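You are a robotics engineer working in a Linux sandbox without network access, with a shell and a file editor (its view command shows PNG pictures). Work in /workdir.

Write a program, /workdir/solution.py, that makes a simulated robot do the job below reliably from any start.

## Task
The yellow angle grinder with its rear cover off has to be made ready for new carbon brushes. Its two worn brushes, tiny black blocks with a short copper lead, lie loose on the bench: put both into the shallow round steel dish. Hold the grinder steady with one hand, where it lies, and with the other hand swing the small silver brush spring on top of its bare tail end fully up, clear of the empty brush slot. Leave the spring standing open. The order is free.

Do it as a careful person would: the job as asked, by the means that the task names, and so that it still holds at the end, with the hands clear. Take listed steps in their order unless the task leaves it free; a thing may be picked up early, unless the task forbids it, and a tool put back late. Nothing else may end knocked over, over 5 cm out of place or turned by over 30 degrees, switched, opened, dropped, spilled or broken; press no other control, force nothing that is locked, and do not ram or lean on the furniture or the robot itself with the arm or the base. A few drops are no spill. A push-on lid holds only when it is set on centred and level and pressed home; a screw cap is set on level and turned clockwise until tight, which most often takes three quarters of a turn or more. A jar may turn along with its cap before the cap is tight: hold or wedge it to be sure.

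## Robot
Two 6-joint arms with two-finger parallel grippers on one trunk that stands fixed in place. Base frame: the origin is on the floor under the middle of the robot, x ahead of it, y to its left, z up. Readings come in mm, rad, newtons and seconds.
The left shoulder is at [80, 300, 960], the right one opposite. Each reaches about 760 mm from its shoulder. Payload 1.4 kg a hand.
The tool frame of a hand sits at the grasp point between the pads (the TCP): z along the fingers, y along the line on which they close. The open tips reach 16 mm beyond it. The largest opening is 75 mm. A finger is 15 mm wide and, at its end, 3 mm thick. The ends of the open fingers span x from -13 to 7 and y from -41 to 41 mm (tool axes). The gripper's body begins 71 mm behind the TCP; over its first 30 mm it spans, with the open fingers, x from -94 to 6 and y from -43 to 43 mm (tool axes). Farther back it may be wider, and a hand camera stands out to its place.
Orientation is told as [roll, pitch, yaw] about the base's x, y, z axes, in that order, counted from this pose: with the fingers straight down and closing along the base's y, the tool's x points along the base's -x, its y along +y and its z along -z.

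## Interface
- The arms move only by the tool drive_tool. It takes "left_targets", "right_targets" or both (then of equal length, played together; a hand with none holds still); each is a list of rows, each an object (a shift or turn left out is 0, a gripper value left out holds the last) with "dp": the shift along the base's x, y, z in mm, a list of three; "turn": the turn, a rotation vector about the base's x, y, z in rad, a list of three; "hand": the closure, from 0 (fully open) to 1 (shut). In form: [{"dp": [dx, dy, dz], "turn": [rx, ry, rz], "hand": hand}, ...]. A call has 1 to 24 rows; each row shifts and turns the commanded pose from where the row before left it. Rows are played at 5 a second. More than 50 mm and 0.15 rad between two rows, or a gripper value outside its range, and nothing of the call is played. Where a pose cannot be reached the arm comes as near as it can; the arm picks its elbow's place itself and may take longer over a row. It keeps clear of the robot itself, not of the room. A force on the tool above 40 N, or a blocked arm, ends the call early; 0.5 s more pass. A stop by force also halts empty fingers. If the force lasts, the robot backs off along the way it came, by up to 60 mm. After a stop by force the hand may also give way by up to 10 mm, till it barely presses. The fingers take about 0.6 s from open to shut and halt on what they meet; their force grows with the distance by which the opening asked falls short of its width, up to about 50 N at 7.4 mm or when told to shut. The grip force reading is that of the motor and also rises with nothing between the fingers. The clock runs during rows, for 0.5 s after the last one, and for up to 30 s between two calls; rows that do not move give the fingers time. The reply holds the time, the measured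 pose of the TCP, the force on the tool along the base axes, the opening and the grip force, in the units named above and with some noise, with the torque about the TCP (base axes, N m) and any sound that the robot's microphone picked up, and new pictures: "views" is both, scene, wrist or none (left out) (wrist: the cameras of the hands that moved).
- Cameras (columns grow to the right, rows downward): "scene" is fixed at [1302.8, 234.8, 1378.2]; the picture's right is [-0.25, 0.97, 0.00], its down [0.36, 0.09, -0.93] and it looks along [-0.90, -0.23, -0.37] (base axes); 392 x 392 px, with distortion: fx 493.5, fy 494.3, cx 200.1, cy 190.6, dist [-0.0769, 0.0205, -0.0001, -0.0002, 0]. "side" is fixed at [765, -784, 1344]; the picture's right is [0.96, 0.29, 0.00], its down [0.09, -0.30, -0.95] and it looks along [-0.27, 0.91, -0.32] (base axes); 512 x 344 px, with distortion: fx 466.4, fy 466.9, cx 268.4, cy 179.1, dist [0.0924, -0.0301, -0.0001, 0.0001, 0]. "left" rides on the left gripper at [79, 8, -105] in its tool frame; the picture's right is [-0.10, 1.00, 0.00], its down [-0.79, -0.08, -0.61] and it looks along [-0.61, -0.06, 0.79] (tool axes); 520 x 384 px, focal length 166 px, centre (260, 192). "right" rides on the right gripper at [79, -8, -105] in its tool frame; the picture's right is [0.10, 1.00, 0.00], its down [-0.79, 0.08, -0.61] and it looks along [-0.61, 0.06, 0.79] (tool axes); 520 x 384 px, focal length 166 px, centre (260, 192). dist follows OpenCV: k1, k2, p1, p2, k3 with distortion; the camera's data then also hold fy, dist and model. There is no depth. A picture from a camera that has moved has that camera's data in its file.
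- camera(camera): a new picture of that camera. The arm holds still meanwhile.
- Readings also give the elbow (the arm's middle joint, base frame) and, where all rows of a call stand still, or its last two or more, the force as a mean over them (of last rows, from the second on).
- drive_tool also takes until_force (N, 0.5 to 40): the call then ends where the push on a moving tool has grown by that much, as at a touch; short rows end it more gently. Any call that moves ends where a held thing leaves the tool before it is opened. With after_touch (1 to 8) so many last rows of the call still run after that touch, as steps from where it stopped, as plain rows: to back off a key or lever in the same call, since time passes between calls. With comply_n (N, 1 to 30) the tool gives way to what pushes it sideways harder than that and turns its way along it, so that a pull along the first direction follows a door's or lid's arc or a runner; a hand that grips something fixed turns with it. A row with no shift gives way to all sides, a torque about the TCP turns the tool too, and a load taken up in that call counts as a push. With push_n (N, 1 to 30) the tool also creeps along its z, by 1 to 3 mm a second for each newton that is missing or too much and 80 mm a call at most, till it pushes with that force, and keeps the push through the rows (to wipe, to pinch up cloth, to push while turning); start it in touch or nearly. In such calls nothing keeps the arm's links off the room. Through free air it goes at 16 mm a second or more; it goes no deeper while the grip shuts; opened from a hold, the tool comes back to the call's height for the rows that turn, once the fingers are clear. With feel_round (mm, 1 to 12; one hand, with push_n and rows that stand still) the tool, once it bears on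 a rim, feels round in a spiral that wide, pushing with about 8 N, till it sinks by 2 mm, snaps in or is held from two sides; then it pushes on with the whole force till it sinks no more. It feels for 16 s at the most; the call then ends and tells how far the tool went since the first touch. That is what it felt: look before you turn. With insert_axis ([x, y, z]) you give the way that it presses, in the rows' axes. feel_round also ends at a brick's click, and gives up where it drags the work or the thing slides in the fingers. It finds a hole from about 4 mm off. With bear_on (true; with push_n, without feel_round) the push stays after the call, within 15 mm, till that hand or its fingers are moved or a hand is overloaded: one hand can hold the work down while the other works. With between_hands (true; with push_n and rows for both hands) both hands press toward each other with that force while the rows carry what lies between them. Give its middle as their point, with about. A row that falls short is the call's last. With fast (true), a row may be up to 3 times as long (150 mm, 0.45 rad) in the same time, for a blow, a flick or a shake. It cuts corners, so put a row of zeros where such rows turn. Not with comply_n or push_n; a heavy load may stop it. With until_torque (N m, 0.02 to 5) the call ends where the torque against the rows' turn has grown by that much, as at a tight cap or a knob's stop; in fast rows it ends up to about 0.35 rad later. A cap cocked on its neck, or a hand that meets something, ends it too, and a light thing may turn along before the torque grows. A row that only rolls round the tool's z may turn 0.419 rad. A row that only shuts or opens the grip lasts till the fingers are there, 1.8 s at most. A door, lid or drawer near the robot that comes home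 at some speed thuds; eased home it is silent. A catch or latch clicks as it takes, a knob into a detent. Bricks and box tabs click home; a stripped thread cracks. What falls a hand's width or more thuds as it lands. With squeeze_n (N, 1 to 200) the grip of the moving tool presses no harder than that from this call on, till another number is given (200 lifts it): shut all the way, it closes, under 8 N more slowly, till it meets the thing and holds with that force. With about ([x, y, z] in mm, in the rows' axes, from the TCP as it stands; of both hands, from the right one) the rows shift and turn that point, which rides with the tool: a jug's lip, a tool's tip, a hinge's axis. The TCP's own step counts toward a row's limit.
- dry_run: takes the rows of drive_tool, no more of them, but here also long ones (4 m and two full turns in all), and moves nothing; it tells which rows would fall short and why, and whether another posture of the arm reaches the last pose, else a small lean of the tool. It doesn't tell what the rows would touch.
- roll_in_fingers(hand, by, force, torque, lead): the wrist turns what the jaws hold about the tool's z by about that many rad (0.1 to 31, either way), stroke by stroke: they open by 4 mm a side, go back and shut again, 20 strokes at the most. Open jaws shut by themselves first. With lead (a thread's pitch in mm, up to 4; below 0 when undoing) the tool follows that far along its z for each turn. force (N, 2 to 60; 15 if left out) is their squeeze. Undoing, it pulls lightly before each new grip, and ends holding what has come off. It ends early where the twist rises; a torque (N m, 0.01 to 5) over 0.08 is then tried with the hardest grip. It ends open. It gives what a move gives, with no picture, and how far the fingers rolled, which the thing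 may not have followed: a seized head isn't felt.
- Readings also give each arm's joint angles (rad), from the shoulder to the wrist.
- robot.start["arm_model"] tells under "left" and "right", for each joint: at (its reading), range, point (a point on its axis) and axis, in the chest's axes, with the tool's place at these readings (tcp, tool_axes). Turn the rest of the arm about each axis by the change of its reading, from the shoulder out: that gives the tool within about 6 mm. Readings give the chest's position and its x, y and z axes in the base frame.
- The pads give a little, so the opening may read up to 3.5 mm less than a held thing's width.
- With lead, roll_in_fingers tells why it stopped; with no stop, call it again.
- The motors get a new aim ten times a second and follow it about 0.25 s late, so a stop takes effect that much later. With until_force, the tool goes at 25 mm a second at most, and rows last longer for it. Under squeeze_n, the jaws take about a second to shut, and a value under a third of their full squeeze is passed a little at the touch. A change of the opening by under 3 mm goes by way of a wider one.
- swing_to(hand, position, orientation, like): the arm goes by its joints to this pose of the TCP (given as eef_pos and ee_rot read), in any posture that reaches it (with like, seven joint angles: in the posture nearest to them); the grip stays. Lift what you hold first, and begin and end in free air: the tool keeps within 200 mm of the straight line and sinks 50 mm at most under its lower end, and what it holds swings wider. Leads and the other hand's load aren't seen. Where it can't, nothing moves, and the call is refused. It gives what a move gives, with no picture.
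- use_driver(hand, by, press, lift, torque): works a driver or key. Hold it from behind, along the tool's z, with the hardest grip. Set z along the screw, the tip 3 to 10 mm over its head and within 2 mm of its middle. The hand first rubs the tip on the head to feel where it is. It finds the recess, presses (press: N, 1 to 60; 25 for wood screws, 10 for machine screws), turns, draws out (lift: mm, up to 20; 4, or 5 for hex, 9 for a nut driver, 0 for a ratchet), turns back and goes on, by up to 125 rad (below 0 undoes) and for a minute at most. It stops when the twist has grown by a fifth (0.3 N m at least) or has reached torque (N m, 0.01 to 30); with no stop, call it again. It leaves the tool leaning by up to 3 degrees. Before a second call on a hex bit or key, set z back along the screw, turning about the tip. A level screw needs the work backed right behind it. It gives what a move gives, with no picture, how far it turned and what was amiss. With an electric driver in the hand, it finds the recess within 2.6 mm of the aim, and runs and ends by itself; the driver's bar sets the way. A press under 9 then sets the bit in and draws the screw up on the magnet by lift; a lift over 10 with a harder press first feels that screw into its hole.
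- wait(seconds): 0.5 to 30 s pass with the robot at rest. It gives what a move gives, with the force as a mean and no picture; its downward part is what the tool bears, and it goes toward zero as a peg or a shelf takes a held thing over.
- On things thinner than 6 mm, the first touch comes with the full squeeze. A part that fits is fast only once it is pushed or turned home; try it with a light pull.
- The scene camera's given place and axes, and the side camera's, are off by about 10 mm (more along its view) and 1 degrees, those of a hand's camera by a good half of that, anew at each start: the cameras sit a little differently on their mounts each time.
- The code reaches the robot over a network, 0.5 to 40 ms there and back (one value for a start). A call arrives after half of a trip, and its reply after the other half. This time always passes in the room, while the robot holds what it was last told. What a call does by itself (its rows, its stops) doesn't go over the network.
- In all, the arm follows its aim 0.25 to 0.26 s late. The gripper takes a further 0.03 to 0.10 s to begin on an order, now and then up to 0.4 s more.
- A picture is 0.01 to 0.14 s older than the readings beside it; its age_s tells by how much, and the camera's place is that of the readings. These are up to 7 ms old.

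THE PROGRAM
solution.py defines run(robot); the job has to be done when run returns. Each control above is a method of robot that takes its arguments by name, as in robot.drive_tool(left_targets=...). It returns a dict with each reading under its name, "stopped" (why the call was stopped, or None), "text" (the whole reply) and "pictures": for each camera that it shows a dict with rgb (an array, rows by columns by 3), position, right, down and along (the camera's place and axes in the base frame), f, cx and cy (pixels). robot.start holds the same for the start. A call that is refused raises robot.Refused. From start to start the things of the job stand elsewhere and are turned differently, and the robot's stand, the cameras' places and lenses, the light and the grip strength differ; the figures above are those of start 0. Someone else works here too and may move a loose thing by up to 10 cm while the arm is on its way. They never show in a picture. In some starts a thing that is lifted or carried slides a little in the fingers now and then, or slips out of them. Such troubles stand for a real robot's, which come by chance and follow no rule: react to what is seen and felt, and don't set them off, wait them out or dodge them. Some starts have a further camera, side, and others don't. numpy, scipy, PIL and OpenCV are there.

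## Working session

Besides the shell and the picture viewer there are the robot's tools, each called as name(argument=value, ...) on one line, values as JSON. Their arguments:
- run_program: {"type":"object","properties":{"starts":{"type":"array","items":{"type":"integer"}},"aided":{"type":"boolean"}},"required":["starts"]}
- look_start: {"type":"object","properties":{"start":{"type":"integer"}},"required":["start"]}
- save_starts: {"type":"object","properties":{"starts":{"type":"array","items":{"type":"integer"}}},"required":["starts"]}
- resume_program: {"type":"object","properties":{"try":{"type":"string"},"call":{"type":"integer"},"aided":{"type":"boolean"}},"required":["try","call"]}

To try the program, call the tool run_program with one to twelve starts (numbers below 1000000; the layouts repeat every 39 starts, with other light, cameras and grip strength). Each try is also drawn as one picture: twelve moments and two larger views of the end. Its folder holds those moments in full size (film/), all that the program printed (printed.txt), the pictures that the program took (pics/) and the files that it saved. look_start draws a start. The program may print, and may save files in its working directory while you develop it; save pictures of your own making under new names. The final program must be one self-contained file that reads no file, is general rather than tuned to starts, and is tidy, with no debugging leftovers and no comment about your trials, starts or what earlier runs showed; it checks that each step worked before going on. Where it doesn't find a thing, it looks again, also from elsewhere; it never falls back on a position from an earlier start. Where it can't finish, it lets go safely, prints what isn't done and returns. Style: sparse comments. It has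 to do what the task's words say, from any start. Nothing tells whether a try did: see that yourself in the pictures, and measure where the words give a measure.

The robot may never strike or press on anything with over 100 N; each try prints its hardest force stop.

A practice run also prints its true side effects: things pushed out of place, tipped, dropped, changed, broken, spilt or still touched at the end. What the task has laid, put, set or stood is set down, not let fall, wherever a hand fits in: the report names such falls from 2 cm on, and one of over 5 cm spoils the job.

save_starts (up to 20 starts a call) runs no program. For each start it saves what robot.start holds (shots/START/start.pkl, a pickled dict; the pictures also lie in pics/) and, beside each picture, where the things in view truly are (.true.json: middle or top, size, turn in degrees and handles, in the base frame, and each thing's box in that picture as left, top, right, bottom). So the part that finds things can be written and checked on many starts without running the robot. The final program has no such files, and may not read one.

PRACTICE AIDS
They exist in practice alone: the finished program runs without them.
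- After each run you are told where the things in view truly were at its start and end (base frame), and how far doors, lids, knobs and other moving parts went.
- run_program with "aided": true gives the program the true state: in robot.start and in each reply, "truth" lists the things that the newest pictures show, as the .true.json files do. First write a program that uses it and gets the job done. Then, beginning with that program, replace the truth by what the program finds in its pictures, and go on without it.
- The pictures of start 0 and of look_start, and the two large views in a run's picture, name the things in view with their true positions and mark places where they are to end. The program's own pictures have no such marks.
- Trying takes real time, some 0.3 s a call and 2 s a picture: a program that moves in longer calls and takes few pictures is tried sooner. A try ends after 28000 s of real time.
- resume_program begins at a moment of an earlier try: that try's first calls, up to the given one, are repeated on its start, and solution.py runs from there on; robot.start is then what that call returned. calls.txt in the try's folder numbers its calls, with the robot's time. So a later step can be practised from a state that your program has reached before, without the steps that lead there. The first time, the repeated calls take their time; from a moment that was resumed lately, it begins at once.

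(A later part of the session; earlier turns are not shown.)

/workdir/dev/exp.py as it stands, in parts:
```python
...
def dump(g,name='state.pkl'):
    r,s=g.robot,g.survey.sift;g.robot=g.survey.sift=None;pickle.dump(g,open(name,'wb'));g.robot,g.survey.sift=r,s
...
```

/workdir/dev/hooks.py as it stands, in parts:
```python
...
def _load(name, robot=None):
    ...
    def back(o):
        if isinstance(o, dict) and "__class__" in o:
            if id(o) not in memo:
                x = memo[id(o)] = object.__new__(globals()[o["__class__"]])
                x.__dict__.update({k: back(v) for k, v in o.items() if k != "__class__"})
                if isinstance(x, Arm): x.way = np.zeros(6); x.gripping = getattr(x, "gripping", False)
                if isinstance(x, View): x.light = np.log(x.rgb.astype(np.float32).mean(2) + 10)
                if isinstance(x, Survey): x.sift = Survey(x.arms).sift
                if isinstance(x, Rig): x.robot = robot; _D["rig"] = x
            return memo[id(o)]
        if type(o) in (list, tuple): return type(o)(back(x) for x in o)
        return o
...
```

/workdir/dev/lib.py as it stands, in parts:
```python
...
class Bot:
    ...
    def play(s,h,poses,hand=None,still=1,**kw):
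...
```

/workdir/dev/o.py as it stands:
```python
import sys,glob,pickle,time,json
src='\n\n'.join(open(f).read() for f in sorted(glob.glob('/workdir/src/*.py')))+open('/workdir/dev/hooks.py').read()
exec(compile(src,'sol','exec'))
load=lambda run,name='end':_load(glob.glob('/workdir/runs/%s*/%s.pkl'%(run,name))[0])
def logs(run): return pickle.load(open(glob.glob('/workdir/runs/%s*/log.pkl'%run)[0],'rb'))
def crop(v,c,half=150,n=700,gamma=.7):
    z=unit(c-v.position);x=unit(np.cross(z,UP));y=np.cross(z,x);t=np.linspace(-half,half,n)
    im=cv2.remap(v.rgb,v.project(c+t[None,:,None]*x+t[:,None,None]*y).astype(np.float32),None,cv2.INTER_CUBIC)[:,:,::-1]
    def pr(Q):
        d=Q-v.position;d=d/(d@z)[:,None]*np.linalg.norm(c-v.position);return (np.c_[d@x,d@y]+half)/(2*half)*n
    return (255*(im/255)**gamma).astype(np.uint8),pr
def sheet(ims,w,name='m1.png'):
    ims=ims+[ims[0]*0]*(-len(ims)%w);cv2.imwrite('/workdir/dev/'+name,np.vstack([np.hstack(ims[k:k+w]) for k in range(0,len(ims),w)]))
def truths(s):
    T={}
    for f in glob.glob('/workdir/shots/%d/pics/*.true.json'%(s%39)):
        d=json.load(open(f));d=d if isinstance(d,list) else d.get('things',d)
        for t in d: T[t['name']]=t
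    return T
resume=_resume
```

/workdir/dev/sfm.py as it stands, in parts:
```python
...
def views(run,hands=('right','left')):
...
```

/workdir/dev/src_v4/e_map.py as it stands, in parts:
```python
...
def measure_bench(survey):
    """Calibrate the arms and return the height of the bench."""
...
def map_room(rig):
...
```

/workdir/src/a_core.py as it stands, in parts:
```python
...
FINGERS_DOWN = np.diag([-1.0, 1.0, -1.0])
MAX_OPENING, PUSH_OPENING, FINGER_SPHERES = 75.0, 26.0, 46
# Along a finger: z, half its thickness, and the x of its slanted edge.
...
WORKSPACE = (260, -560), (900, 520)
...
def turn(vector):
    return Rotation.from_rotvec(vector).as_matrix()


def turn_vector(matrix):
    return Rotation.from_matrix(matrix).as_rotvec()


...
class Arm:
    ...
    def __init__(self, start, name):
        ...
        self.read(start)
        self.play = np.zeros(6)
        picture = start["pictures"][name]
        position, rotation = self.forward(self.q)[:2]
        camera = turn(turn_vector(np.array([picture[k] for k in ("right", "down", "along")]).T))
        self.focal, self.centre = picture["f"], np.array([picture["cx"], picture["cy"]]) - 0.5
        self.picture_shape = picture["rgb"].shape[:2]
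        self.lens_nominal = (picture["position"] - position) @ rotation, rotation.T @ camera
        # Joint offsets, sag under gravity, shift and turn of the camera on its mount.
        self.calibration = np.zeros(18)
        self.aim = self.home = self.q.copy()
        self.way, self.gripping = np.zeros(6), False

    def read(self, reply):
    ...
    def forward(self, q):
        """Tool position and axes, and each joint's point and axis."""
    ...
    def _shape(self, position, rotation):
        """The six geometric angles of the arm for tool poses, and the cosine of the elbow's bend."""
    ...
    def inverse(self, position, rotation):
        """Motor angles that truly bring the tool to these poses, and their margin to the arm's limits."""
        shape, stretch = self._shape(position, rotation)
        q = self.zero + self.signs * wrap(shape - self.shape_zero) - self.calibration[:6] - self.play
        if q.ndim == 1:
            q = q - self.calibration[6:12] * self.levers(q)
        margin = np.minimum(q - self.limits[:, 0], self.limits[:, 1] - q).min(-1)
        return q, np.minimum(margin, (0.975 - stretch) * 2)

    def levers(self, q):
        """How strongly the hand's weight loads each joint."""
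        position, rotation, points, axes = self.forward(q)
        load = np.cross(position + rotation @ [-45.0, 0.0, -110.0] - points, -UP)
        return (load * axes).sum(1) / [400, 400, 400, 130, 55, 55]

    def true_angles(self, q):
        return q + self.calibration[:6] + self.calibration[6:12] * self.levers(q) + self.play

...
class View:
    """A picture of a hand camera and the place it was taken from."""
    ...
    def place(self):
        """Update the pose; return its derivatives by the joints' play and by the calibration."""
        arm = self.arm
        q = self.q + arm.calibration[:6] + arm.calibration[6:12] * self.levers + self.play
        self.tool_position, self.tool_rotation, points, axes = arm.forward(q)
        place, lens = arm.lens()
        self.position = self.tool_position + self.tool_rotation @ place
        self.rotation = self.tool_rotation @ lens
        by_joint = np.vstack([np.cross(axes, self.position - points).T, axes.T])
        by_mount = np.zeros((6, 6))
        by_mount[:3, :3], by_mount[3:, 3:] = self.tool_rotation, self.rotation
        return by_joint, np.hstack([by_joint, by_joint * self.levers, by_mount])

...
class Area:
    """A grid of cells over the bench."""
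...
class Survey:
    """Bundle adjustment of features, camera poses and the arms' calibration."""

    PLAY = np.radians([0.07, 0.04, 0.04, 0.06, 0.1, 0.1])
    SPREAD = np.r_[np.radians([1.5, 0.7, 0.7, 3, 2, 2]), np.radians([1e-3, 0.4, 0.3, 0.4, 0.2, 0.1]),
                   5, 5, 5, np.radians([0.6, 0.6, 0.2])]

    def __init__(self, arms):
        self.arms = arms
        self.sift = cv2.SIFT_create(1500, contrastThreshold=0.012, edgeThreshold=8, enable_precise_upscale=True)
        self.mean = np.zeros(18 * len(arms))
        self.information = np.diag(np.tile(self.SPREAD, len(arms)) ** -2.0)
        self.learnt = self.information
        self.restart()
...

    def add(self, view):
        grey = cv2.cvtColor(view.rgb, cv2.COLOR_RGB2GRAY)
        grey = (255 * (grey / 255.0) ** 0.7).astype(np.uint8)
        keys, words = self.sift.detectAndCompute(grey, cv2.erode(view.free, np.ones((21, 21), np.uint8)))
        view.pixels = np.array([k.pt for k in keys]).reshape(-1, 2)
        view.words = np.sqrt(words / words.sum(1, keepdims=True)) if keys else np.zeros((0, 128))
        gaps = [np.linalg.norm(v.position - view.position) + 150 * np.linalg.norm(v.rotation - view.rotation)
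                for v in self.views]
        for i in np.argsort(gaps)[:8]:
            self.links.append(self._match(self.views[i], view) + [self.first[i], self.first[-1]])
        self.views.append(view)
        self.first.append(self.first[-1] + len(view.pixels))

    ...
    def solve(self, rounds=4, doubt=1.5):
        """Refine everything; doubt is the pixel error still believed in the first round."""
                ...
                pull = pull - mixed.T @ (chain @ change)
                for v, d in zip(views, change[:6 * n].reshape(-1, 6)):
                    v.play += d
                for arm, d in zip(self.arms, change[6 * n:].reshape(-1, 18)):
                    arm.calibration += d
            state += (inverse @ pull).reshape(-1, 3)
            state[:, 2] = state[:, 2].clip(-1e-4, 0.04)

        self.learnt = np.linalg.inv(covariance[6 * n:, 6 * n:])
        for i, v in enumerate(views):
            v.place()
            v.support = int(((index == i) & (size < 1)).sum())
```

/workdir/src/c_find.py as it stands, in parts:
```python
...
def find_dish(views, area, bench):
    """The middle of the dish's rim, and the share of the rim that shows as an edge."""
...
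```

View /workdir/runs/067_start441/film.png

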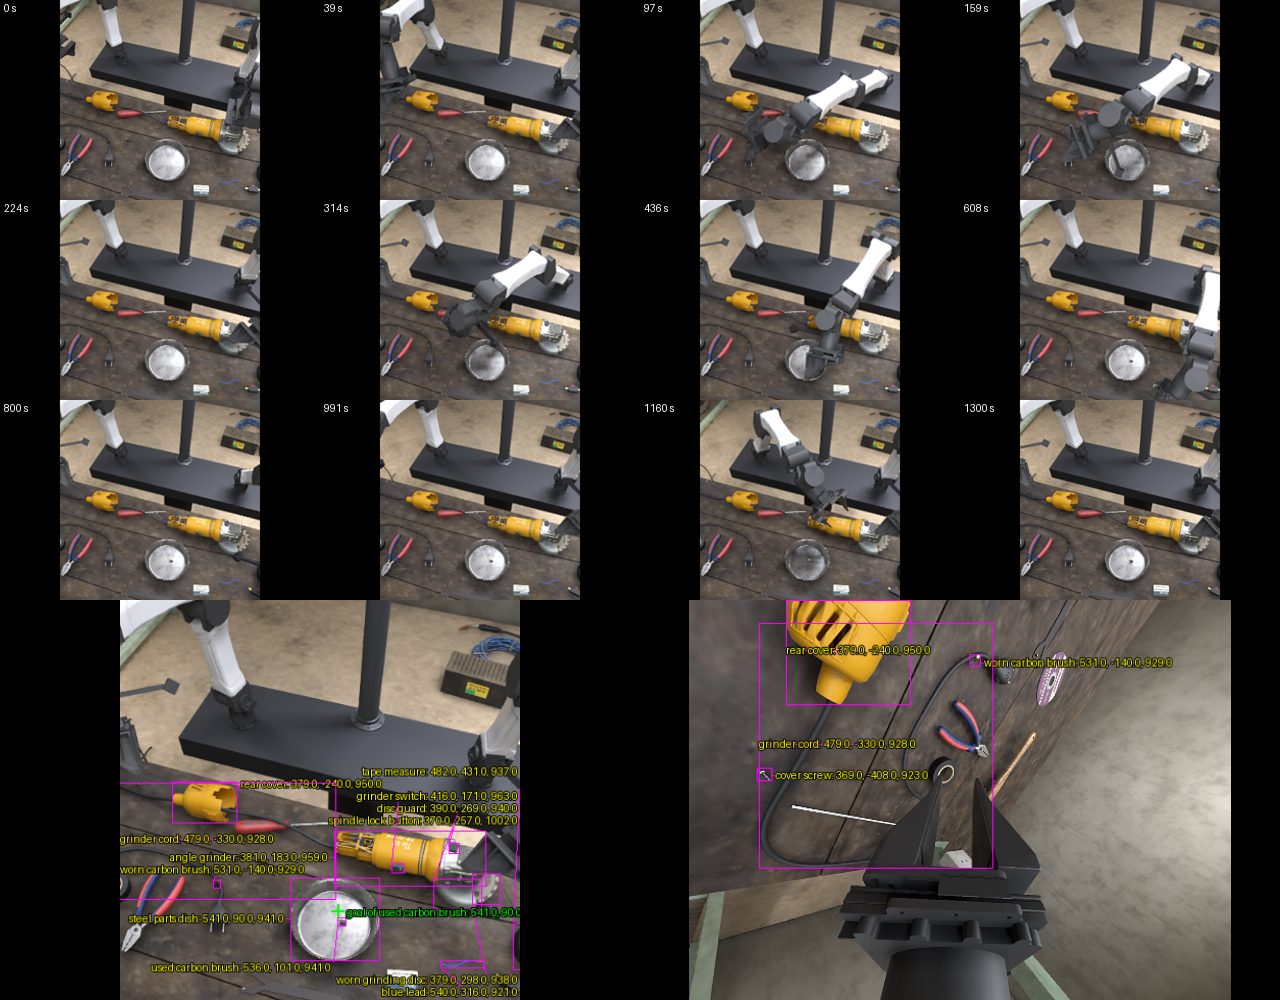

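```bash
cd /workdir/dev; cat t116.py; cat > t125.py <<'E'
from o import *
ims=[]
for run in ('067_start363','067_start402','067_start441'):
    rig,keep,_=load(run);V,place,l,c=keep[0]
    print(run,np.degrees(rig.left.calibration[:12]).round(1).tolist(),rig.left.calibration[12:15],np.degrees(rig.left.calibration[15:]))
    for v in V:
        print('  ',v.support,np.degrees(v.q).round(),np.degrees(v.play).round(2).tolist(),round(np.linalg.norm(v.position-c)))
        im=np.ascontiguousarray(crop(v,c,25,250)[0]);cv2.circle(im,(125,125),3,(0,255,0),-1);ims.append(im)
    ims+=[ims[0]*0]*(5-len(V))
    print('  map',[v.support for v in rig.survey.views[:18]])
    print('  rms play',np.degrees(np.std([v.play for v in rig.survey.views if v.arm is rig.left],0)).round(2).tolist(),np.degrees(np.std([v.play for v in rig.survey.views if v.arm is rig.right],0)).round(2).tolist())
sheet(ims,5)
E
python t125.py
```

```text
import glob,re,os,numpy as np
np.set_printoptions(precision=2,suppress=True,linewidth=200)
T=[];F=[]
for d in sorted(glob.glob('/workdir/runs/0[4-9]*')):
    f=d+'/dbg.txt' if os.path.exists(d+'/dbg.txt') else d+'/printed.txt'
    for blk in open(f).read().split('\nlead')[1:]:
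        m=re.findall(r'\[(\S+) bulk (\S+) copper (\S+) block (\S+)\]',blk);c=re.search(r'close (\S+)',blk)
        if not m or not c: continue
        v=[*map(float,m[-1]),float(c[1])];o=re.search(r'others (\d+)',blk);v.append(int(o[1]) if o else -1)
        s=re.search(r'sight \[.*?\] (\S+)',blk);v.append(float(s[1]) if s else -1)
        (T if 'down [' in blk else F).append((os.path.basename(d),v))
A=np.array([v for _,v in T]);print(len(A));print(np.percentile(A,[0,3,10,50,90,97,100],axis=0))
for n,v in F:
    if v[4]>.17 and '248' not in n and '170' not in n: print(n,np.array(v))
067_start363 [-3.7, 0.6, 0.5, 7.8, -1.3, 0.6, 0.0, 0.7, -1.6, 1.2, 0.9, -0.0] [ 6.   2.6 -2.2] [-0.6 -0.8  0.2]
   62 [ 42.  32.  78.   5.  51. -66.] [-0.02, 0.07, 0.07, 0.08, 0.05, 0.0] 99
   165 [30. 56. 39. 19. 38. 37.] [-0.05, 0.3, 0.2, 0.15, -0.44, -0.26] 112
   76 [ 39.  42.  56.  29. 104.  62.] [-0.17, 0.0, 0.05, 0.09, -0.11, -0.07] 108
   130 [31. 65. 37.  0. 25. 55.] [0.42, 0.18, 0.16, 0.11, -0.11, -0.05] 87
   136 [ 49.  27.  99. -31. 143.  75.] [-0.13, -0.0, 0.12, 0.1, -0.45, 0.04] 104
  map [168, 228, 266, 204, 227, 227, 241, 166, 172, 87, 320, 330, 242, 350, 195, 168, 206, 168]
  rms play [0.12, 0.22, 0.24, 0.37, 0.15, 0.14] [0.13, 0.05, 0.05, 0.08, 0.09, 0.11]
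067_start402 [-3.7, 1.8, -0.9, 8.3, -1.3, 0.8, 0.0, -0.2, 0.1, 0.2, 0.9, -0.0] [ 9.7  2.2 -1.9] [-0.2 -0.2 -0.1]
   160 [ 42.  32.  78.   6.  52. -66.] [0.0, 0.07, 0.1, 0.14, -0.13, 0.15] 96
   81 [30. 58. 35. 21. 37. 37.] [0.4, 0.23, 0.21, 0.33, -0.06, -0.01] 113
   167 [ 39.  42.  55.  30. 103.  62.] [-0.19, 0.06, 0.1, 0.21, -0.29, -0.14] 106
   217 [ 53.  55.  35.  25. 127. -30.] [-0.02, 0.17, 0.24, 0.3, 0.12, 0.04] 106
   132 [ 50.  26. 101. -32. 143.  75.] [-0.13, 0.03, 0.12, 0.27, -0.52, 0.05] 106
  map [167, 341, 384, 265, 189, 258, 180, 165, 156, 111, 317, 355, 250, 263, 183, 323, 208, 327]
  rms play [0.14, 0.21, 0.21, 0.34, 0.2, 0.12] [0.12, 0.05, 0.04, 0.08, 0.11, 0.13]
067_start441 [-3.5, 0.8, -1.4, 8.5, -1.2, 0.5, 0.0, 0.8, -0.0, 0.5, 0.7, -0.0] [ 9.5  4.1 -6.8] [ 0.1 -0.   0.2]
   96 [ 42.  33.  78.   5.  52. -66.] [-0.04, 0.0, 0.02, 0.11, -0.01, 0.03] 98
   203 [ 52.  30.  86. -24. 112. -46.] [-0.24, -0.05, 0.02, 0.15, -0.45, 0.1] 124
   219 [ 53.  54.  36.  24. 125. -33.] [-0.24, 1.34, 1.1, 1.5, -0.47, -0.08] 112
   219 [ 50.  26.  98. -31. 144.  71.] [-0.17, -0.15, 0.12, 0.1, -0.48, -0.08] 122
  map [193, 388, 442, 291, 222, 226, 181, 217, 268, 108, 277, 288, 242, 240, 242, 298, 146, 93]
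  rms play [0.12, 0.26, 0.24, 0.37, 0.19, 0.12] [0.15, 0.06, 0.05, 0.1, 0.13, 0.16]
```

```bash
cd /workdir/dev; cat ../runs/067_start441/pics/054_left.json 2>/dev/null | head -c 600; ls ../runs/067_start441/pics | head -60 | tail -24 | tr '\n' ' '; cat > t126.py <<'E'
from o import *
import os
for run in sys.argv[1:]:
    log,calls=logs(run);rig=load(run,'map_room')
    d=glob.glob('/workdir/runs/%s*/pics/'%run)[0]
    fs=[f for f in sorted(glob.glob(d+'*.json')) if not os.path.basename(f).startswith('000') and 'true' not in f]
    ks=[k for k in range(1,len(log)) if calls[k][0]=='camera'];E={'left':[],'right':[]}
    for f,k in zip(fs,ks):
        J=json.load(open(f));n=calls[k][1]['camera'];a=getattr(rig,n);j=k-1
        while 'left_eef_pos' not in log[j]: j-=1
        a.read(log[j]);p,R=a.forward(a.q)[:2];key=[x for x in J if 'pos' in x][0]
        E[n].append(np.linalg.norm(p+R@a.lens_nominal[0]-J[key]))
    for n in E: print(run,n,np.round(E[n][:45],1).tolist())
E
python t126.py 067_start441 067_start327
```

```text
{"position": [513.6, -45.9, 1027.9], "right": [0.6052, -0.2177, 0.7657], "down": [-0.6852, 0.347, 0.6403], "along": [-0.4051, -0.9123, 0.0608], "f": 165.7, "cx": 260.0, "cy": 192.0, "age_s": 0.03}040_right.json 040_right.png 043_right.json 043_right.png 045_right.json 045_right.png 048_right.json 048_right.png 054_left.json 054_left.png 062_left.json 062_left.png 064_left.json 064_left.png 069_left.json 069_left.png 077_right.json 077_right.png 080_right.json 080_right.png 082_right.json 082_right.png 087_left.json 087_left.png 067_start441 left [0.6, 0.4, 0.4, 0.4, 0.5, 0.4, 0.4, 0.4, 0.4, 1.0, 1.0, 0.6, 0.4, 0.3, 0.6, 0.5, 0.7, 0.3, 0.5, 0.7, 0.5, 0.4, 0.5, 0.6, 0.2, 0.8, 0.8, 0.6, 1.6, 0.3, 0.9, 0.3, 0.7, 0.5, 0.7, 0.8, 0.6, 0.9, 0.5, 0.6, 0.5, 0.5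, 0.7, 0.7, 0.6]
067_start441 right [0.9, 1.0, 1.0, 0.8, 1.1, 0.5, 0.4, 0.5, 0.2, 1.0, 1.1, 0.2, 1.0, 0.1, 0.4, 0.2, 0.6, 0.8, 0.9, 0.2, 0.6, 1.1, 1.0, 0.7, 0.3, 1.2, 0.4, 1.0, 0.8, 0.9, 0.3, 0.3, 0.5, 0.5, 1.1, 1.0, 0.5, 0.4, 0.2, 0.9, 0.7, 0.9, 0.9, 0.5, 0.3]
067_start327 left [1.0, 0.8, 0.9, 1.2, 0.8, 0.6, 0.7, 1.0, 0.7, 0.7, 0.8, 0.8, 0.7]
067_start327 right [0.3, 0.4, 0.4, 0.1, 0.5, 0.2, 0.7, 0.6, 0.5, 0.2, 0.4, 0.5, 0.5, 0.5, 0.3, 0.1, 0.3, 0.9, 0.9, 0.3, 0.5, 0.4, 0.4, 0.5, 0.2, 0.8, 0.6, 0.3, 0.7, 0.7, 0.4, 0.6, 0.2, 0.6, 0.2, 0.5, 0.7]
```

View /workdir/dev/m1.png

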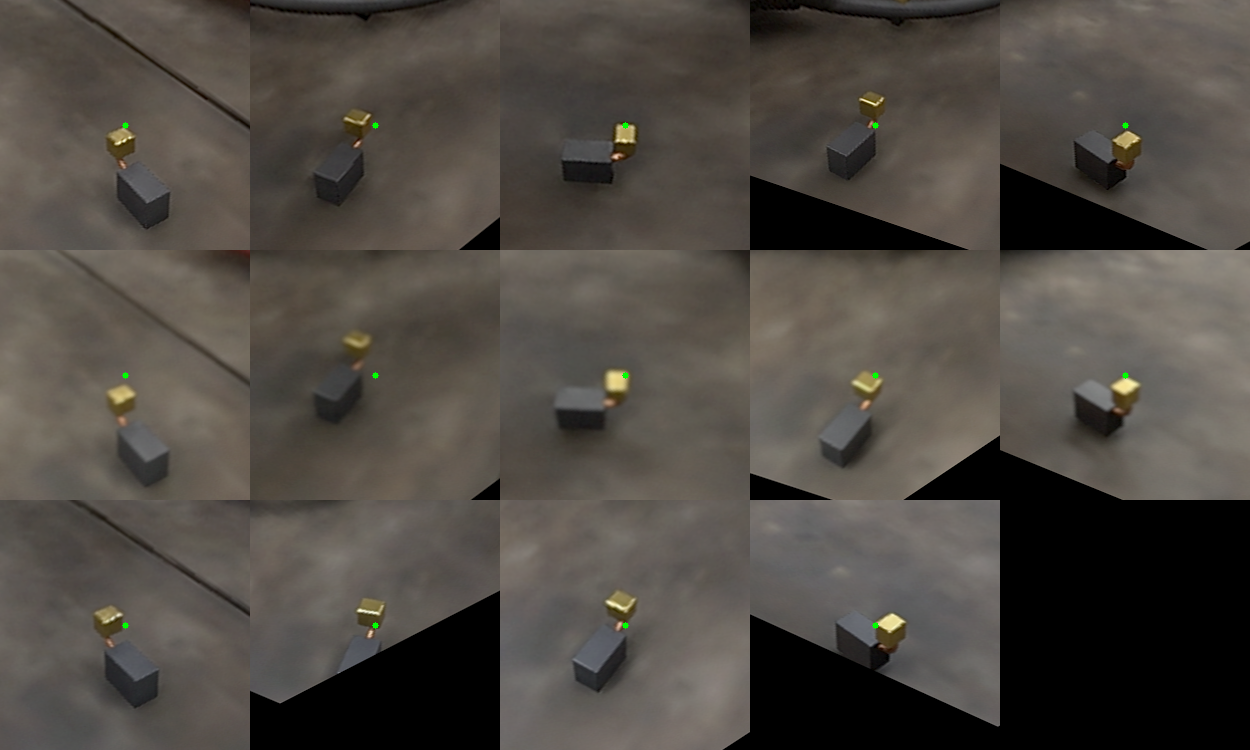

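```bash
cd /workdir/dev; cat > t127.py <<'E'
from o import *
for run in sys.argv[1:]:
    rig,keep,_=load(run)
    print(run)
    for i,v in enumerate(rig.survey.views):
        if v.arm is rig.left and (np.abs(v.play).max()>np.radians(.45) or i<9): print(i,getattr(v,'support',0),np.degrees(v.q).round(),np.degrees(v.play).round(2).tolist(),v.levers.round(1))
E
python t127.py 067_start441 067_start402
```

```text
067_start441
0 193 [ 43. -10. 111.  24. 152. -25.] [-0.16, 0.12, 0.1, -0.29, -0.0, -0.33] [ 0.   0.7  0.8  0.6 -0.5 -0. ]
1 388 [  4.  20.  59.  71.  71. -99.] [0.1, -0.0, -0.07, -0.05, 0.21, 0.23] [ 0.   1.   0.7  0.5  0.3 -0. ]
2 442 [  7.  28.  47.  71.  81. -99.] [-0.01, -0.04, -0.01, 0.03, 0.05, 0.05] [ 0.   1.   0.7  0.6  0.1 -0. ]
3 291 [ -4.  39.  54.  15.  59. -74.] [0.03, -0.07, -0.07, 0.03, 0.13, 0.08] [ 0.   1.3  0.9  0.9  0.2 -0. ]
4 222 [ 37.  31.  52.  54. 104. -71.] [0.01, 0.08, 0.04, -0.04, -0.16, 0.03] [ 0.   1.2  0.8  0.7 -0.2 -0. ]
5 226 [26. 32. 41. 66. 90. -0.] [-0.05, 0.01, 0.05, 0.08, 0.04, -0.03] [ 0.   1.1  0.8  0.7 -0.  -0. ]
6 181 [ 26.  29.  46.  72. 113. 104.] [-0.02, 0.04, 0.01, -0.04, -0.03, -0.09] [ 0.   1.   0.7  0.5 -0.3  0. ]
7 217 [ 40.   2. 104.   6. 107.  93.] [-0.26, 0.08, 0.2, 0.03, -0.16, -0.12] [ 0.   1.   0.9  0.9 -0.1  0. ]
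8 268 [-16.   8.  76.  67.  61.  43.] [0.08, 0.03, -0.01, -0.01, 0.15, 0.14] [0.  0.8 0.7 0.5 0.4 0. ]
20 219 [ 53.  54.  36.  24. 125. -33.] [-0.24, 1.34, 1.1, 1.5, -0.47, -0.08] [ 0.   1.4  0.9  0.9 -0.2 -0. ]
21 219 [ 50.  26.  98. -31. 144.  71.] [-0.17, -0.15, 0.12, 0.1, -0.48, -0.08] [ 0.   1.1  0.9  0.8 -0.   0. ]
40 194 [ 26.  29.  61.  34.  79. -92.] [0.13, -0.25, -0.52, -0.83, 0.18, -0.08] [ 0.   1.2  0.9  0.8  0.1 -0. ]
53 203 [ 46.  43.  57.  27. 132.  71.] [-0.29, -0.12, -0.09, -0.08, -0.23, -0.5] [ 0.   1.3  0.9  0.7 -0.4  0. ]
71 200 [-15.  64.  41.  -8.  39. 107.] [0.48, 1.71, 1.4, 2.28, 0.56, 0.23] [0.  1.5 0.9 0.8 0.1 0. ]
72 175 [  3.  34.  74.   1. 101. 110.] [-0.4, -1.32, -1.37, -2.36, -0.53, -0.37] [ 0.   1.3  0.9  0.9 -0.1  0. ]
82 242 [ -8.  51.  40.  56.  63. -56.] [-0.09, 0.09, 0.21, 0.02, -0.5, -0.07] [ 0.   1.3  0.8  0.5  0.4 -0. ]
067_start402
0 167 [ 43. -11. 112.  23. 152. -25.] [-0.19, 0.02, -0.04, -0.39, 0.15, -0.34] [ 0.   0.7  0.8  0.6 -0.5 -0. ]
1 341 [  4.  21.  58.  71.  71. -99.] [0.07, -0.06, -0.1, -0.05, 0.21, 0.17] [ 0.   1.   0.7  0.5  0.3 -0. ]
2 384 [  7.  29.  46.  71.  81. -99.] [-0.09, -0.07, -0.01, 0.04, -0.03, 0.03] [ 0.   1.   0.7  0.6  0.1 -0. ]
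3 265 [ -4.  39.  54.  15.  58. -74.] [-0.07, -0.03, 0.14, 0.27, -0.07, -0.0] [ 0.   1.3  0.9  0.9  0.2 -0. ]
4 189 [ 37.  31.  51.  54. 104. -71.] [-0.03, 0.0, 0.04, 0.06, -0.15, 0.01] [ 0.   1.2  0.8  0.7 -0.2 -0. ]
5 258 [26. 32. 41. 67. 90. -0.] [0.0, -0.01, 0.11, 0.2, 0.21, -0.07] [ 0.   1.1  0.8  0.7 -0.  -0. ]
6 180 [ 26.  29.  46.  72. 113. 105.] [0.04, 0.04, 0.04, -0.04, -0.01, -0.09] [ 0.   1.   0.7  0.5 -0.3  0. ]
7 165 [ 40.   3. 104.   6. 107.  93.] [-0.27, 0.04, 0.07, -0.01, -0.3, -0.04] [ 0.   1.   0.9  0.9 -0.1  0. ]
8 156 [-16.   8.  76.  68.  61.  43.] [0.14, -0.05, -0.08, -0.06, 0.15, 0.0] [0.  0.8 0.7 0.5 0.4 0. ]
22 132 [ 50.  26. 101. -32. 143.  75.] [-0.13, 0.03, 0.12, 0.27, -0.52, 0.05] [ 0.   1.1  0.8  0.8 -0.1  0. ]
33 201 [  35.   25.   98.  -35.   95. -104.] [-0.23, -0.25, -0.3, -0.46, -0.67, 0.06] [ 0.   1.2  0.9  1.   0.  -0. ]
42 182 [ 52.  40.  69.  -2. 117. -37.] [-0.29, 0.19, 0.01, 0.15, -0.46, 0.11] [ 0.   1.4  0.9  0.9 -0.1 -0. ]
51 264 [ 25.  53.  46.  12. 116.  92.] [0.13, -1.2, -0.9, -1.54, 0.16, -0.19] [ 0.   1.4  0.9  0.9 -0.2  0. ]
54 98 [ 15.  35.  63.   5. 108. -66.] [-0.07, -0.6, -0.85, -1.36, -0.0, 0.22] [ 0.   1.3  0.9  1.  -0.1 -0. ]
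```

```bash
cd /workdir/dev; cat > t128.py <<'E'
from o import *
import os,re
seen={}
for d in sorted(glob.glob('/workdir/runs/0[4-9]*/map_room.pkl'))[::-1]:
    run=d.split('/')[3];s=int(run.split('start')[1])%39
    if s in seen or not os.path.exists(d.replace('map_room','end')): continue
    seen[s]=run
for s in sorted(seen):
    run=seen[s]
    try: rig=load(run)[0]
    except Exception as e: print(run,e);continue
    t='%2d '%s
    for a in rig.arms:
        V=[v for v in rig.survey.views if v.arm is a]
        P=np.degrees([v.play for v in V]);c=np.degrees(a.calibration)
        t+='| %2d %s %s '%(len(V),' '.join('%4.1f'%x for x in c[[0,1,2,3,4,5,10]]),' '.join('%2d'%(100*x) for x in P.std(0)))
    print(t)
E
python t128.py
```

```text
 0 | 45 -3.4  0.3  0.0  3.1 -3.2 -1.1  0.3  6  3  3  5  8  9 | 13  2.0 -0.7  0.2 -3.1  0.1 -0.8  0.7  6  4  4  3 10  8 
 1 | 41  1.2 -0.3 -0.3 -1.7  1.8  2.9  0.4  4  2  3  3  7  8 | 13 -1.2 -0.4 -0.2  0.5 -1.1  2.4  0.5  3  2  2  3  7  5 
 2 | 37  0.4  0.2  0.0 -0.4  1.9 -2.4  0.3  5  2  1  2  8  4 | 16  0.1  0.6 -0.5 -0.1 -0.7 -0.4  0.1  3  3  2  3  7  4 
 3 | 41  1.6  0.3 -0.4 -4.1  1.7 -2.5  0.3  5  2  2  3  7  4 | 13 -0.3  0.7 -0.0 -1.4  2.1 -0.5 -0.1  4  4  3  7 11  8 
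 4 | 37  0.2 -0.5  0.8 -1.5  0.5 -0.6  0.5  4  1  1  2  4  5 | 13 -0.4 -0.4  0.4 -1.1 -0.7  4.9  0.3  5  2  2  3  6  7 
 5 | 37  1.3 -0.3 -0.0 -1.7  1.3  3.4  0.4  4  2  2  3  5  7 | 13 -1.4 -0.4  0.2  0.6 -1.1  0.8  0.4  3  2  3  5  5  8 
 6 | 37 -0.7  0.5 -0.1  2.8  0.0  0.7  0.5  3  2  2  2  6  5 | 16  0.8 -0.1  0.4  0.1 -0.2 -1.0  0.1  8  2  2  5  7 11 
 7 | 37 -0.7  0.1  0.1  1.1 -0.8 -2.7  0.5  3  2  1  3  5  5 | 19  1.4  0.4 -0.3 -0.1  1.9 -2.3  0.0  8  3  1  3  7  6 
 8 | 37  1.5 -0.2  0.1 -1.8 -0.4  0.4  0.3  3  2  1  3  5  6 | 13 -1.1  0.1 -0.0  2.6  1.2 -1.7  0.5  3  2  1  3  5  6 
 9 | 37  1.4 -0.0 -0.3  0.1  1.2 -0.9  0.4  4  2  1  3  6  4 | 13 -0.9  0.0  0.1  1.9 -0.5 -2.4  0.2  3  2  1  3  7  4 
10 | 37  1.1 -0.1  0.2  0.0 -2.2 -2.6  0.2  6  2  2  3  6  8 | 13 -1.7  0.1  0.3  4.0 -0.2  0.6  0.3  6  3  4  7  9 11 
11 | 37  0.9  0.1 -0.3 -1.2  0.8  0.9  0.3  4  2  2  3  6  6 | 13  0.2  0.1 -0.2  0.1  2.4  1.6  0.3  4  2  1  1  6  4 
12 | 80  2.2 -1.1  0.4 -0.1 -0.7  2.3  0.4 14  5  5  9 12 16 | 109 -3.5  0.8 -1.4  8.5 -1.2  0.5  0.7 12 25 23 36 19 12 
13 | 41  0.3 -0.0 -0.7 -0.3 -0.2  7.2  0.5  5  2  2  4  7 10 | 13 -0.4 -1.1  0.2  0.1  0.9  5.3  0.3  6  2  4  6  6 10 
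14 | 117 -0.7  0.6 -0.7  1.9 -0.9 -1.7  0.7  4  3  4  4  7  5 | 13  0.6 -0.2 -0.3 -0.3  0.2 -0.1  0.2  7  2  2  3  7 12 
15 | 37  2.0 -0.1  0.0 -1.8  1.4 -4.6  0.3  5  2  1  3  6  7 | 13 -1.7  0.1 -0.3  2.0 -1.5 -1.9  0.2  6  3  2  4  8  7 
16 | 37  1.0  0.2  0.1 -0.7  2.0  4.5  0.2  5  2  1  4  8  8 | 13  0.5  0.2 -0.1  0.3  2.3 -1.5  0.5  3  2  1  2  6  4 
17 | 37 -0.4 -0.1  0.2  2.2  1.9  0.4  0.5  3  2  2  3  6  3 | 13  1.7 -0.0 -0.1 -0.4  1.3 -2.5  0.2  5  2  1  2  7  6 
18 | 37  0.4  0.3 -0.0  0.8  1.2 -0.2  0.4  3  2  1  3  6  5 | 16  1.0  0.1  0.2  0.5  2.3  0.1 -0.1  7  2  1  4  9 10 
19 | 41 -0.0  0.1 -0.4  1.5  0.2 -3.8  0.5  5  2  1  2  6  4 | 13 -0.4 -0.4 -0.1  1.5 -1.6 -0.0  0.1  6  2  1  3  8  8 
20 | 42  0.6  0.6 -0.4  2.1  1.4 -3.2  0.2  5  2  2  3  9  8 | 16 -0.1  0.4 -0.3  2.7 -0.3 -0.4  0.3  3  3  2  3 10  4 
21 | 45 -3.0  0.2 -0.2  3.7 -1.5  3.5  0.4  7  5  4  7 11 12 | 13  1.6 -0.4 -0.4 -2.9 -1.2  0.2  0.5  8  6  6  8  8 13 
22 | 41 -0.3  0.5 -0.5  3.0  0.7  3.0  0.5  5  3  4  3  6  5 | 25  0.9  0.1 -0.3  1.4  1.3 -4.4  0.3  5  2  1  4  9  7 
23 | 37  0.4  0.2  0.1  1.1  2.6 -0.6  0.3  4  2  2  2  7  6 | 13  1.8  0.1 -0.1 -0.5  3.2 -0.5  0.4  4  2  2  4  7  6 
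24 | 41 -0.3 -0.2 -0.1  4.1  1.3  0.7  0.5  5  3  4  4  7  9 | 13 -0.8 -1.5  0.7  1.3 -4.4  1.4  0.4 11  5  6  7 13 13 
25 | 45  1.0 -0.3  0.1 -2.4 -1.1 -1.4  0.5  5  3  3  3  7  5 | 22 -1.7 -0.2  0.4  0.4 -1.5 -0.4  0.4  4  3  2  4  8  9 
27 | 41  1.2 -0.5  0.0 -0.3  0.9  1.2  0.4  5  2  2  3  6  8 | 13 -0.7 -0.2 -0.2  2.8  1.3  4.6  0.5  2  2  1  3  5  4 
28 | 41 -0.7 -0.4 -0.1  1.1  0.7  2.5  0.5  3  2  1  1  5  5 | 13  0.6 -0.2 -0.3 -1.1 -0.5  1.0  0.2  6  2  2  4  6  8 
30 | 37  1.0 -0.1 -0.3 -3.5  0.6 -0.7  0.5  4  2  2  3  5  4 | 13 -1.5 -0.1 -0.1 -1.2 -1.3 -0.3  0.3  3  2  1  3  6  3 
31 | 41  1.3 -0.4  0.2 -1.1 -0.5  1.2  0.5  4  2  2  2  7  6 | 16 -1.5 -0.0  0.0  2.6 -0.3 -2.0  0.2  5  2  2  5  9 13 
32 | 45 -1.3  0.5 -0.3  3.3  0.4  5.0  0.4  3  3  3  4  8  7 | 13  0.5 -0.7 -0.0 -0.9 -2.0 -1.3  0.4  4  4  2  4  7  8 
33 | 41 -0.8 -0.6  0.7  0.4 -0.2  3.4  0.6  3  2  1  4  7  5 | 13  0.0 -0.3  0.4 -1.2 -2.0  1.8  0.3  6  3  5  9  9 13 
35 | 42 -0.5 -0.2 -0.3  2.8 -1.9 -1.6  0.3  6  2  1  3  7 11 | 13 -0.3 -0.9  0.2  2.2 -0.5  2.6  0.3  6  3  3  5  6 10 
36 | 37 -2.7  1.0 -0.1  1.6  0.1  0.8  0.2  7  3  3  4  6 10 | 16  3.1  1.0 -0.8 -4.9  1.2 -3.0  0.3  7  5  2  6  6 14 
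37 | 37  0.3  0.4 -0.1 -1.2  1.3 -0.9  0.3  5  2  1  3  7  8 | 13  0.6  0.0 -0.1 -1.6  0.4 -4.8  0.3  4  2  1  3  9  5 
38 | 41 -0.6  0.9 -0.4  1.1  2.1 -6.9 -0.1 10  5  4  5 10 11 | 19  2.0  0.5 -0.4 -2.6  2.1  1.0  0.3  5  4  3  4 13 11 
```

```bash
cd /workdir/dev; cat > t129.py <<'E'
from o import *
run=sys.argv[1]
rig=load(run)[0];S=rig.survey
old=View.place
for v in S.views:
    old(v);v.p0,v.R0=v.position.copy(),v.rotation.copy();v.jplay=v.play.copy();v.play=np.zeros(6)
def place(v):
    v.position=v.p0+v.play[:3];v.rotation=turn(v.play[3:])@v.R0
    return np.eye(6),np.zeros((6,18))
View.place=place
Survey.PLAY=np.r_[[6.]*3,np.radians([1.]*3)]
t=time.time();S.solve(14,6);print(time.time()-t)
print(np.percentile([v.support for v in S.views],[0,10,50]))
for a in rig.arms:
    P=np.array([v.play for v in S.views if v.arm is a]);print(a.name,len(P),P[:,:3].std(0),np.degrees(P[:,3:]).std(0).round(2).tolist())
pickle.dump([(v.arm.name,v.q,v.levers,v.position,v.rotation,v.support) for v in S.views],open('free_%s.pkl'%run,'wb'))
E
python t129.py 067_start441; python t129.py 067_start363
```

```text
5.274487257003784
[  0.   95.8 188. ]
right 80 [2.5 2.3 1.2] [0.17, 0.12, 0.14]
left 109 [2.2 1.9 1.4] [0.12, 0.14, 0.05]
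2.3667616844177246
[  0.   73.2 168. ]
right 59 [1.  1.3 1.1] [0.12, 0.09, 0.13]
left 70 [2.7 2.7 9.3] [0.41, 1.0, 0.07]
```

```bash
cd /workdir/dev; cat > t130.py <<'E'
from o import *
np.set_printoptions(precision=2)
run=sys.argv[1]
rig=load(run,'map_room');D=[d for d in pickle.load(open('free_%s.pkl'%run,'rb')) if d[5]>60]
def fk(a,q,shifts):
    R,t=np.eye(3),np.zeros(3)
    for i,(p,step) in enumerate(zip(a.points,turn(a.axes*(q-a.zero)[:,None]))):
        t=t+R@shifts[i]
        t=t+R@(p-step@p);R=R@step
    return R@a.tcp+t,R@a.tool
for name in ('left','right'):
  a=getattr(rig,name);E=[d for d in D if d[0]==name]
  def res(x,links,show=0):
    r=[];sh=np.zeros((6,3));sh[links]=x[25:].reshape(-1,3)
    for _,q,lv,P,R,_ in E:
        p,r_=fk(a,q+x[:6]+x[6:12]*lv,sh);pl,ax=a.lens_nominal
        c=p+r_@(pl+x[12:15]);C=r_@ax@turn(x[15:18])
        G=turn(x[21:24]);Pw=(1+x[24])*G@(P-[500,0,950])+[500,0,950]+x[18:21]
        r.append(np.r_[(Pw-c)/1.5,turn_vector(G@R@C.T)/np.radians(.2)])
    r=np.array(r)
    if show: return r
    return np.r_[r.ravel(),x[:6]/.2,x[6:12]/.01,x[12:15]/10,x[15:18]/.02,x[18:21]/100,x[21:24]/[.02,.02,.001],x[24]/.05,x[25:]/40]
  for links in ([],[1],[2],[3],[4],[2,3,4]):
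    x=least_squares(res,np.zeros(25+3*len(links)),args=(links,),loss='soft_l1',x_scale='jac',max_nfev=25).x
    r=res(x,links,1)
    print(name,links,'rms pos',1.5*1.48*np.median(np.abs(r[:,:3]),0),'rot',.2*1.48*np.median(np.abs(r[:,3:]),0),'off',np.degrees(x[:6]),'mount',x[12:15],'world',x[18:21],'%.3f'%x[24],x[25:].round(1))
E
python t130.py 067_start441
```

```text
left [] rms pos [0.84 0.72 1.07] rot [0.06 0.06 0.08] off [-3.34  1.05 -1.64  8.68 -1.32  0.42] mount [10.06  3.51 -7.05] world [-0.97 -5.    2.82] 0.011 []
left [1] rms pos [0.81 0.66 1.02] rot [0.06 0.06 0.09] off [-3.31  0.9  -1.6   8.74 -1.3   0.44] mount [10.28  3.5  -7.01] world [-0.19 -5.13  2.46] 0.013 [ 1.2  0.6 -0.4]
left [2] rms pos [0.85 0.69 1.13] rot [0.06 0.06 0.09] off [-3.31  0.22 -0.81  8.65 -1.31  0.44] mount [ 9.56  3.42 -7.3 ] world [-2.49 -3.51  1.64] 0.007 [ 2.5  0.7 -2.6]
left [3] rms pos [0.8  0.68 1.12] rot [0.06 0.06 0.09] off [-3.31  0.98  1.15  5.99 -1.3   0.44] mount [10.31  3.49 -6.91] world [-0.12 -5.17  2.63] 0.013 [-1.7  0.6 11.9]
left [4] rms pos [0.85 0.67 1.07] rot [0.06 0.06 0.09] off [-3.31  0.98 -1.8   8.82 -1.3   0.44] mount [10.09  3.48 -7.08] world [-0.83 -4.65  3.55] 0.011 [0.5 0.7 0.1]
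left [2, 3, 4] rms pos [0.54 0.35 0.85] rot [0.05 0.07 0.09] off [-3.3   0.88  2.18  4.88 -1.28  0.53] mount [-58.57  -2.03 -34.83] world [-226.46  152.21    6.39] -0.510 [ -14.7   -0.1 -137.5 -133.5   -0.3  -17.7   -4.8   -0.1   40.1]
right [] rms pos [0.37 0.48 0.41] rot [0.06 0.05 0.07] off [ 2.3   0.05  0.29 -0.56 -0.73  2.67] mount [-4.41  2.82 -0.62] world [ 1.98  3.08 -8.11] -0.004 []
right [1] rms pos [0.4  0.49 0.37] rot [0.06 0.05 0.07] off [ 2.31 -0.12  0.38 -0.54 -0.72  2.68] mount [-4.21  2.79 -0.55] world [ 2.85  3.56 -7.05] -0.002 [ 0.9 -0.9  1.1]
right [2] rms pos [0.4  0.45 0.42] rot [0.06 0.05 0.07] off [ 2.31  0.11  0.24 -0.57 -0.72  2.68] mount [-4.45  2.82 -0.63] world [ 1.92  2.91 -8.17] -0.004 [-0.4  0.1 -0.1]
right [3] rms pos [0.39 0.44 0.43] rot [0.07 0.05 0.07] off [ 2.31  0.07  0.03 -0.33 -0.72  2.68] mount [-4.48  2.82 -0.67] world [ 1.79  2.81 -8.01] -0.004 [-0.2 -0.2 -1. ]
right [4] rms pos [0.38 0.44 0.45] rot [0.06 0.04 0.06] off [ 2.31 -0.06  0.15 -0.43 -0.72  2.68] mount [-4.39  2.82 -0.62] world [ 2.16  3.08 -7.18] -0.004 [ 0.4 -0.6 -0. ]
right [2, 3, 4] rms pos [0.35 0.42 0.34] rot [0.07 0.05 0.07] off [ 2.31 -0.13  0.06 -0.28 -0.73  2.68] mount [-16.56   3.34  -6.88] world [-43.1  -27.94  -5.48] -0.106 [ -0.8   0.8 -27.5 -21.3  14.9  -5.9   0.3   0.    8.1]
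```

```bash
cd /workdir; cp -r src dev/src_v5; grep -n "18\b" src/*.py | grep -v "^src/a_core.py:[1-6]\?[0-9]:" | cut -c1-170; grep -n "calibration\[15:\]\|\.forward(" src/*.py | cut -c1-150; grep -n "restart" src/*.py
```

```text
src/a_core.py:147:        self.calibration = np.zeros(18)
src/a_core.py:225:        finger = np.array([[8, -2, 18], [-8, -2, 18], [8, 5, 18], [12, 24, -62], [14, 22, -76], [-92, -4, -66]])
src/a_core.py:349:        self.mean = np.zeros(18 * len(arms))
src/a_core.py:378:        view, k = views[0], 18 * self.arms.index(arm) + 12
src/a_core.py:404:            k = 18 * self.arms.index(view.arm)
src/a_core.py:405:            jacobian[:, k:k + 18] += view.place()[1][3:5] / len(self.views)
src/a_core.py:464:                k, rows = 6 * n + 18 * self.arms.index(v.arm), slice(6 * i, 6 * i + 6)
src/a_core.py:465:                chain[rows, rows], chain[rows, k:k + 18] = v.place()
src/a_core.py:496:                for arm, d in zip(self.arms, change[6 * n:].reshape(-1, 18)):
src/b_room.py:81:        return np.min(distances + [np.maximum(np.hypot(x, y - 175) - 64, z + 18)], 0)
src/c_find.py:140:    for cell in peaks(brass.max(0), area, 18, 8 * count):
src/c_find.py:243:        if score.max() < 0.18:
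src/f_brush.py:53:        strain = np.maximum(*(rig.strain(arm, p, rotation, PINCH_OPENINGS[1], 18, 16) for p in (position, hover)))
src/f_brush.py:88:        strain = np.maximum(*(rig.strain(arm, p, rotation, DRAG_OPENING, 18, 16) for p in (position, position + stroke)))
src/f_brush.py:276:            track_dish(room, views, 18)
src/f_brush.py:281:            aside = np.hypot(*(brush.terminal - place)[:2]) > 18
src/f_brush.py:299:    for _ in range(18):
src/a_core.py:134:        self.signs = np.sign([wrap(self._shape(*self.forward(self.zero + 0.05 * e)[:2])[0]
src/a_core.py:141:        position, rotation = self.forward(self.q)[:2]
src/a_core.py:157:        position, rotation, points, axes = self.forward(q)
src/a_core.py:203:        position, rotation, points, axes = self.forward(q)
src/a_core.py:211:        return self.forward(self.true_angles(self.q if q is None else q))[:2]
src/a_core.py:220:        return place + self.calibration[12:15], axes @ turn(self.calibration[15:])
src/a_core.py:283:        self.tool_position, self.tool_rotation, points, axes = arm.forward(q)
src/d_rig.py:34:        poses = [arm.forward(q)[:2] for q in [arm.aim, *aims]]
src/d_rig.py:58:                poses = [arm.forward(a)[:2] for a in leg]
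src/d_rig.py:123:        position, rotation, points, axes = arm.forward(arm.true_angles(arm.q))
src/a_core.py:352:        self.restart()
src/a_core.py:354:    def restart(self):
```

```bash
cd /workdir; python - <<'E'
p='src/a_core.py';s=open(p).read()
def rep(a,b,n=1):
    global s
    assert s.count(a)>=1,a
    s=s.replace(a,b)
rep('''        # Joint offsets, sag under gravity, shift and turn of the camera on its mount.
        self.calibration = np.zeros(18)''','''        # Joint offsets, sag under gravity, shift and turn of the camera on its mount, shift of the whole arm.
        self.calibration = np.zeros(UNKNOWNS)''')
rep("shape, stretch = self._shape(position, rotation)\n        q = self.zero","shape, stretch = self._shape(position - self.calibration[18:], rotation)\n        q = self.zero")
rep('''        return self.forward(self.true_angles(self.q if q is None else q))[:2]
''','''        position, rotation = self.forward(self.true_angles(self.q if q is None else q))[:2]
        return position + self.calibration[18:], rotation
''')
rep("self.calibration[15:])","self.calibration[15:18])")
rep('''        self.tool_position, self.tool_rotation, points, axes = arm.forward(q)
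        place, lens = arm.lens()
        self.position = self.tool_position + self.tool_rotation @ place
        self.rotation = self.tool_rotation @ lens
        by_joint = np.vstack([np.cross(axes, self.position - points).T, axes.T])
''','''        position, self.tool_rotation, points, axes = arm.forward(q)
        place, lens = arm.lens()
        self.tool_position, points = position + arm.calibration[18:], points + arm.calibration[18:]
        self.position = self.tool_position + self.tool_rotation @ place
        self.rotation = self.tool_rotation @ lens
        by_joint = np.vstack([np.cross(axes, self.position - points).T, axes.T])
''')
rep("np.hstack([by_joint, by_joint * self.levers, by_mount])","np.hstack([by_joint, by_joint * self.levers, by_mount, np.eye(6, 3)])")
rep("5, 5, 5, np.radians([0.6, 0.6, 0.2])]","5, 5, 5, np.radians([0.6, 0.6, 0.2]), 20, 20, 20]")
old=s[s.index("        self.mean = np.zeros(18 * len(arms))"):s.index("    def add(self, view):")]
rep(old,'''        self.mean = np.zeros(UNKNOWNS * len(arms))
        self.information = np.diag(np.tile(self.SPREAD, len(arms)) ** -2.0)
        self.views, self.links, self.first = [], [], [0]

''')
rep("        self.learnt = np.linalg.inv(covariance[6 * n:, 6 * n:])\n","")
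rep("18 * self.arms.index","UNKNOWNS * self.arms.index")
rep("k:k + 18]","k:k + UNKNOWNS]")
rep("reshape(-1, 18)","reshape(-1, UNKNOWNS)")
rep("MAX_OPENING, PUSH_OPENING, FINGER_SPHERES = 75.0, 26.0, 46","MAX_OPENING, PUSH_OPENING, FINGER_SPHERES, UNKNOWNS = 75.0, 26.0, 46, 21")
open(p,'w').write(s)
p='dev/hooks.py';s=open(p).read()
rep('''if isinstance(x, Arm): x.way''','''if isinstance(x, Arm): x.calibration = np.r_[x.calibration, np.zeros(UNKNOWNS - len(x.calibration))]; x.way''')
open(p,'w').write(s)
E
grep -n "support" src/*.py; nproc
cd dev; cat > t131.py <<'E'
from o import *
import os,multiprocessing as mp
cv2.setNumThreads(1)
def redo(run,tie=None,name='map_room',spread=None):
    rig=load(run,name);rig=rig[0] if name=='end' else rig;S=rig.survey;V,L,F=S.views,S.links,S.first
    if spread is not None: Survey.SPREAD[18:]=spread
    N=Survey(S.arms);N.views,N.links,N.first=V,L,F
    for a in rig.arms: a.calibration[:]=0
    for v in V: v.play[:]=0;v.place()
    if tie: tie(N)
    rig.survey=N;return rig,measure_bench(N)
def one(run):
    s=int(run.split('start')[1]);T=truths(s);out=[]
    for spread in (1e-3,20):
        rig,b=redo(run,spread=spread);V=rig.survey.views
        d,f=find_dish(V,Area(*WORKSPACE,2),b);e=np.r_[d[:2]-T['steel parts dish']['middle'][:2],b-920]
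        out.append((e,f,np.degrees([v.play for v in V]).std(0),[a.calibration.copy() for a in rig.arms],[a.home for a in rig.arms]))
    return run,out
if __name__=='__main__':
    seen={}
    for d in sorted(glob.glob('/workdir/runs/0[4-9]*/map_room.pkl'))[::-1]:
        run=d.split('/')[3];seen.setdefault(int(run.split('start')[1])%39,run)
    R=mp.Pool(os.cpu_count()).map(one,[seen[s] for s in sorted(seen)])
    pickle.dump(R,open('t131.pkl','wb'))
    for run,out in R:
        print('%2d'%(int(run.split('start')[1])%39),*[(o[0].round(),(100*o[2]).round()) for o in out],*[np.r_[np.degrees(c[[0,3,4]]),c[18:]] for c in out[1][3]])
E
OMP_NUM_THREADS=1 OPENBLAS_NUM_THREADS=1 timeout 570 python t131.py | sed 's/array//g'
```

```text
src/a_core.py:498:            v.support = int(((index == i) & (size < 1)).sum())
2multiprocessing.pool.RemoteTraceback: 
"""
Traceback (most recent call last):
  File "/workdir/dev/t131.py", line 16, in one
    d,f=find_dish(V,Area(*WORKSPACE,2),b);e=np.r_[d[:2]-T['steel parts dish']['middle'][:2],b-920]
                                                        ~~~~~~~~~~~~~~~~~~~~~^^^^^^^^^^
KeyError: 'middle'
"""

The above exception was the direct cause of the following exception:

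Traceback (most recent call last):
  File "/workdir/dev/t131.py", line 23, in <module>
    R=mp.Pool(os.cpu_count()).map(one,[seen[s] for s in sorted(seen)])
KeyError: 'middle'
```

```bash
cd /workdir/dev; python -c "
from o import *
print(truths(12)['steel parts dish']); print([s for s in range(39) if 'steel parts dish' not in truths(s)])"
```

```text
{'name': 'steel parts dish', 'centre': [541.0, 90.0, 941.0], 'size': [150.0, 146.0, 42.0], 'yaw': 97.0, 'tilt': 0, 'foot_top_z': [920.0, 962.0], 'box': [119, 237, 172, 290]}
[]
```

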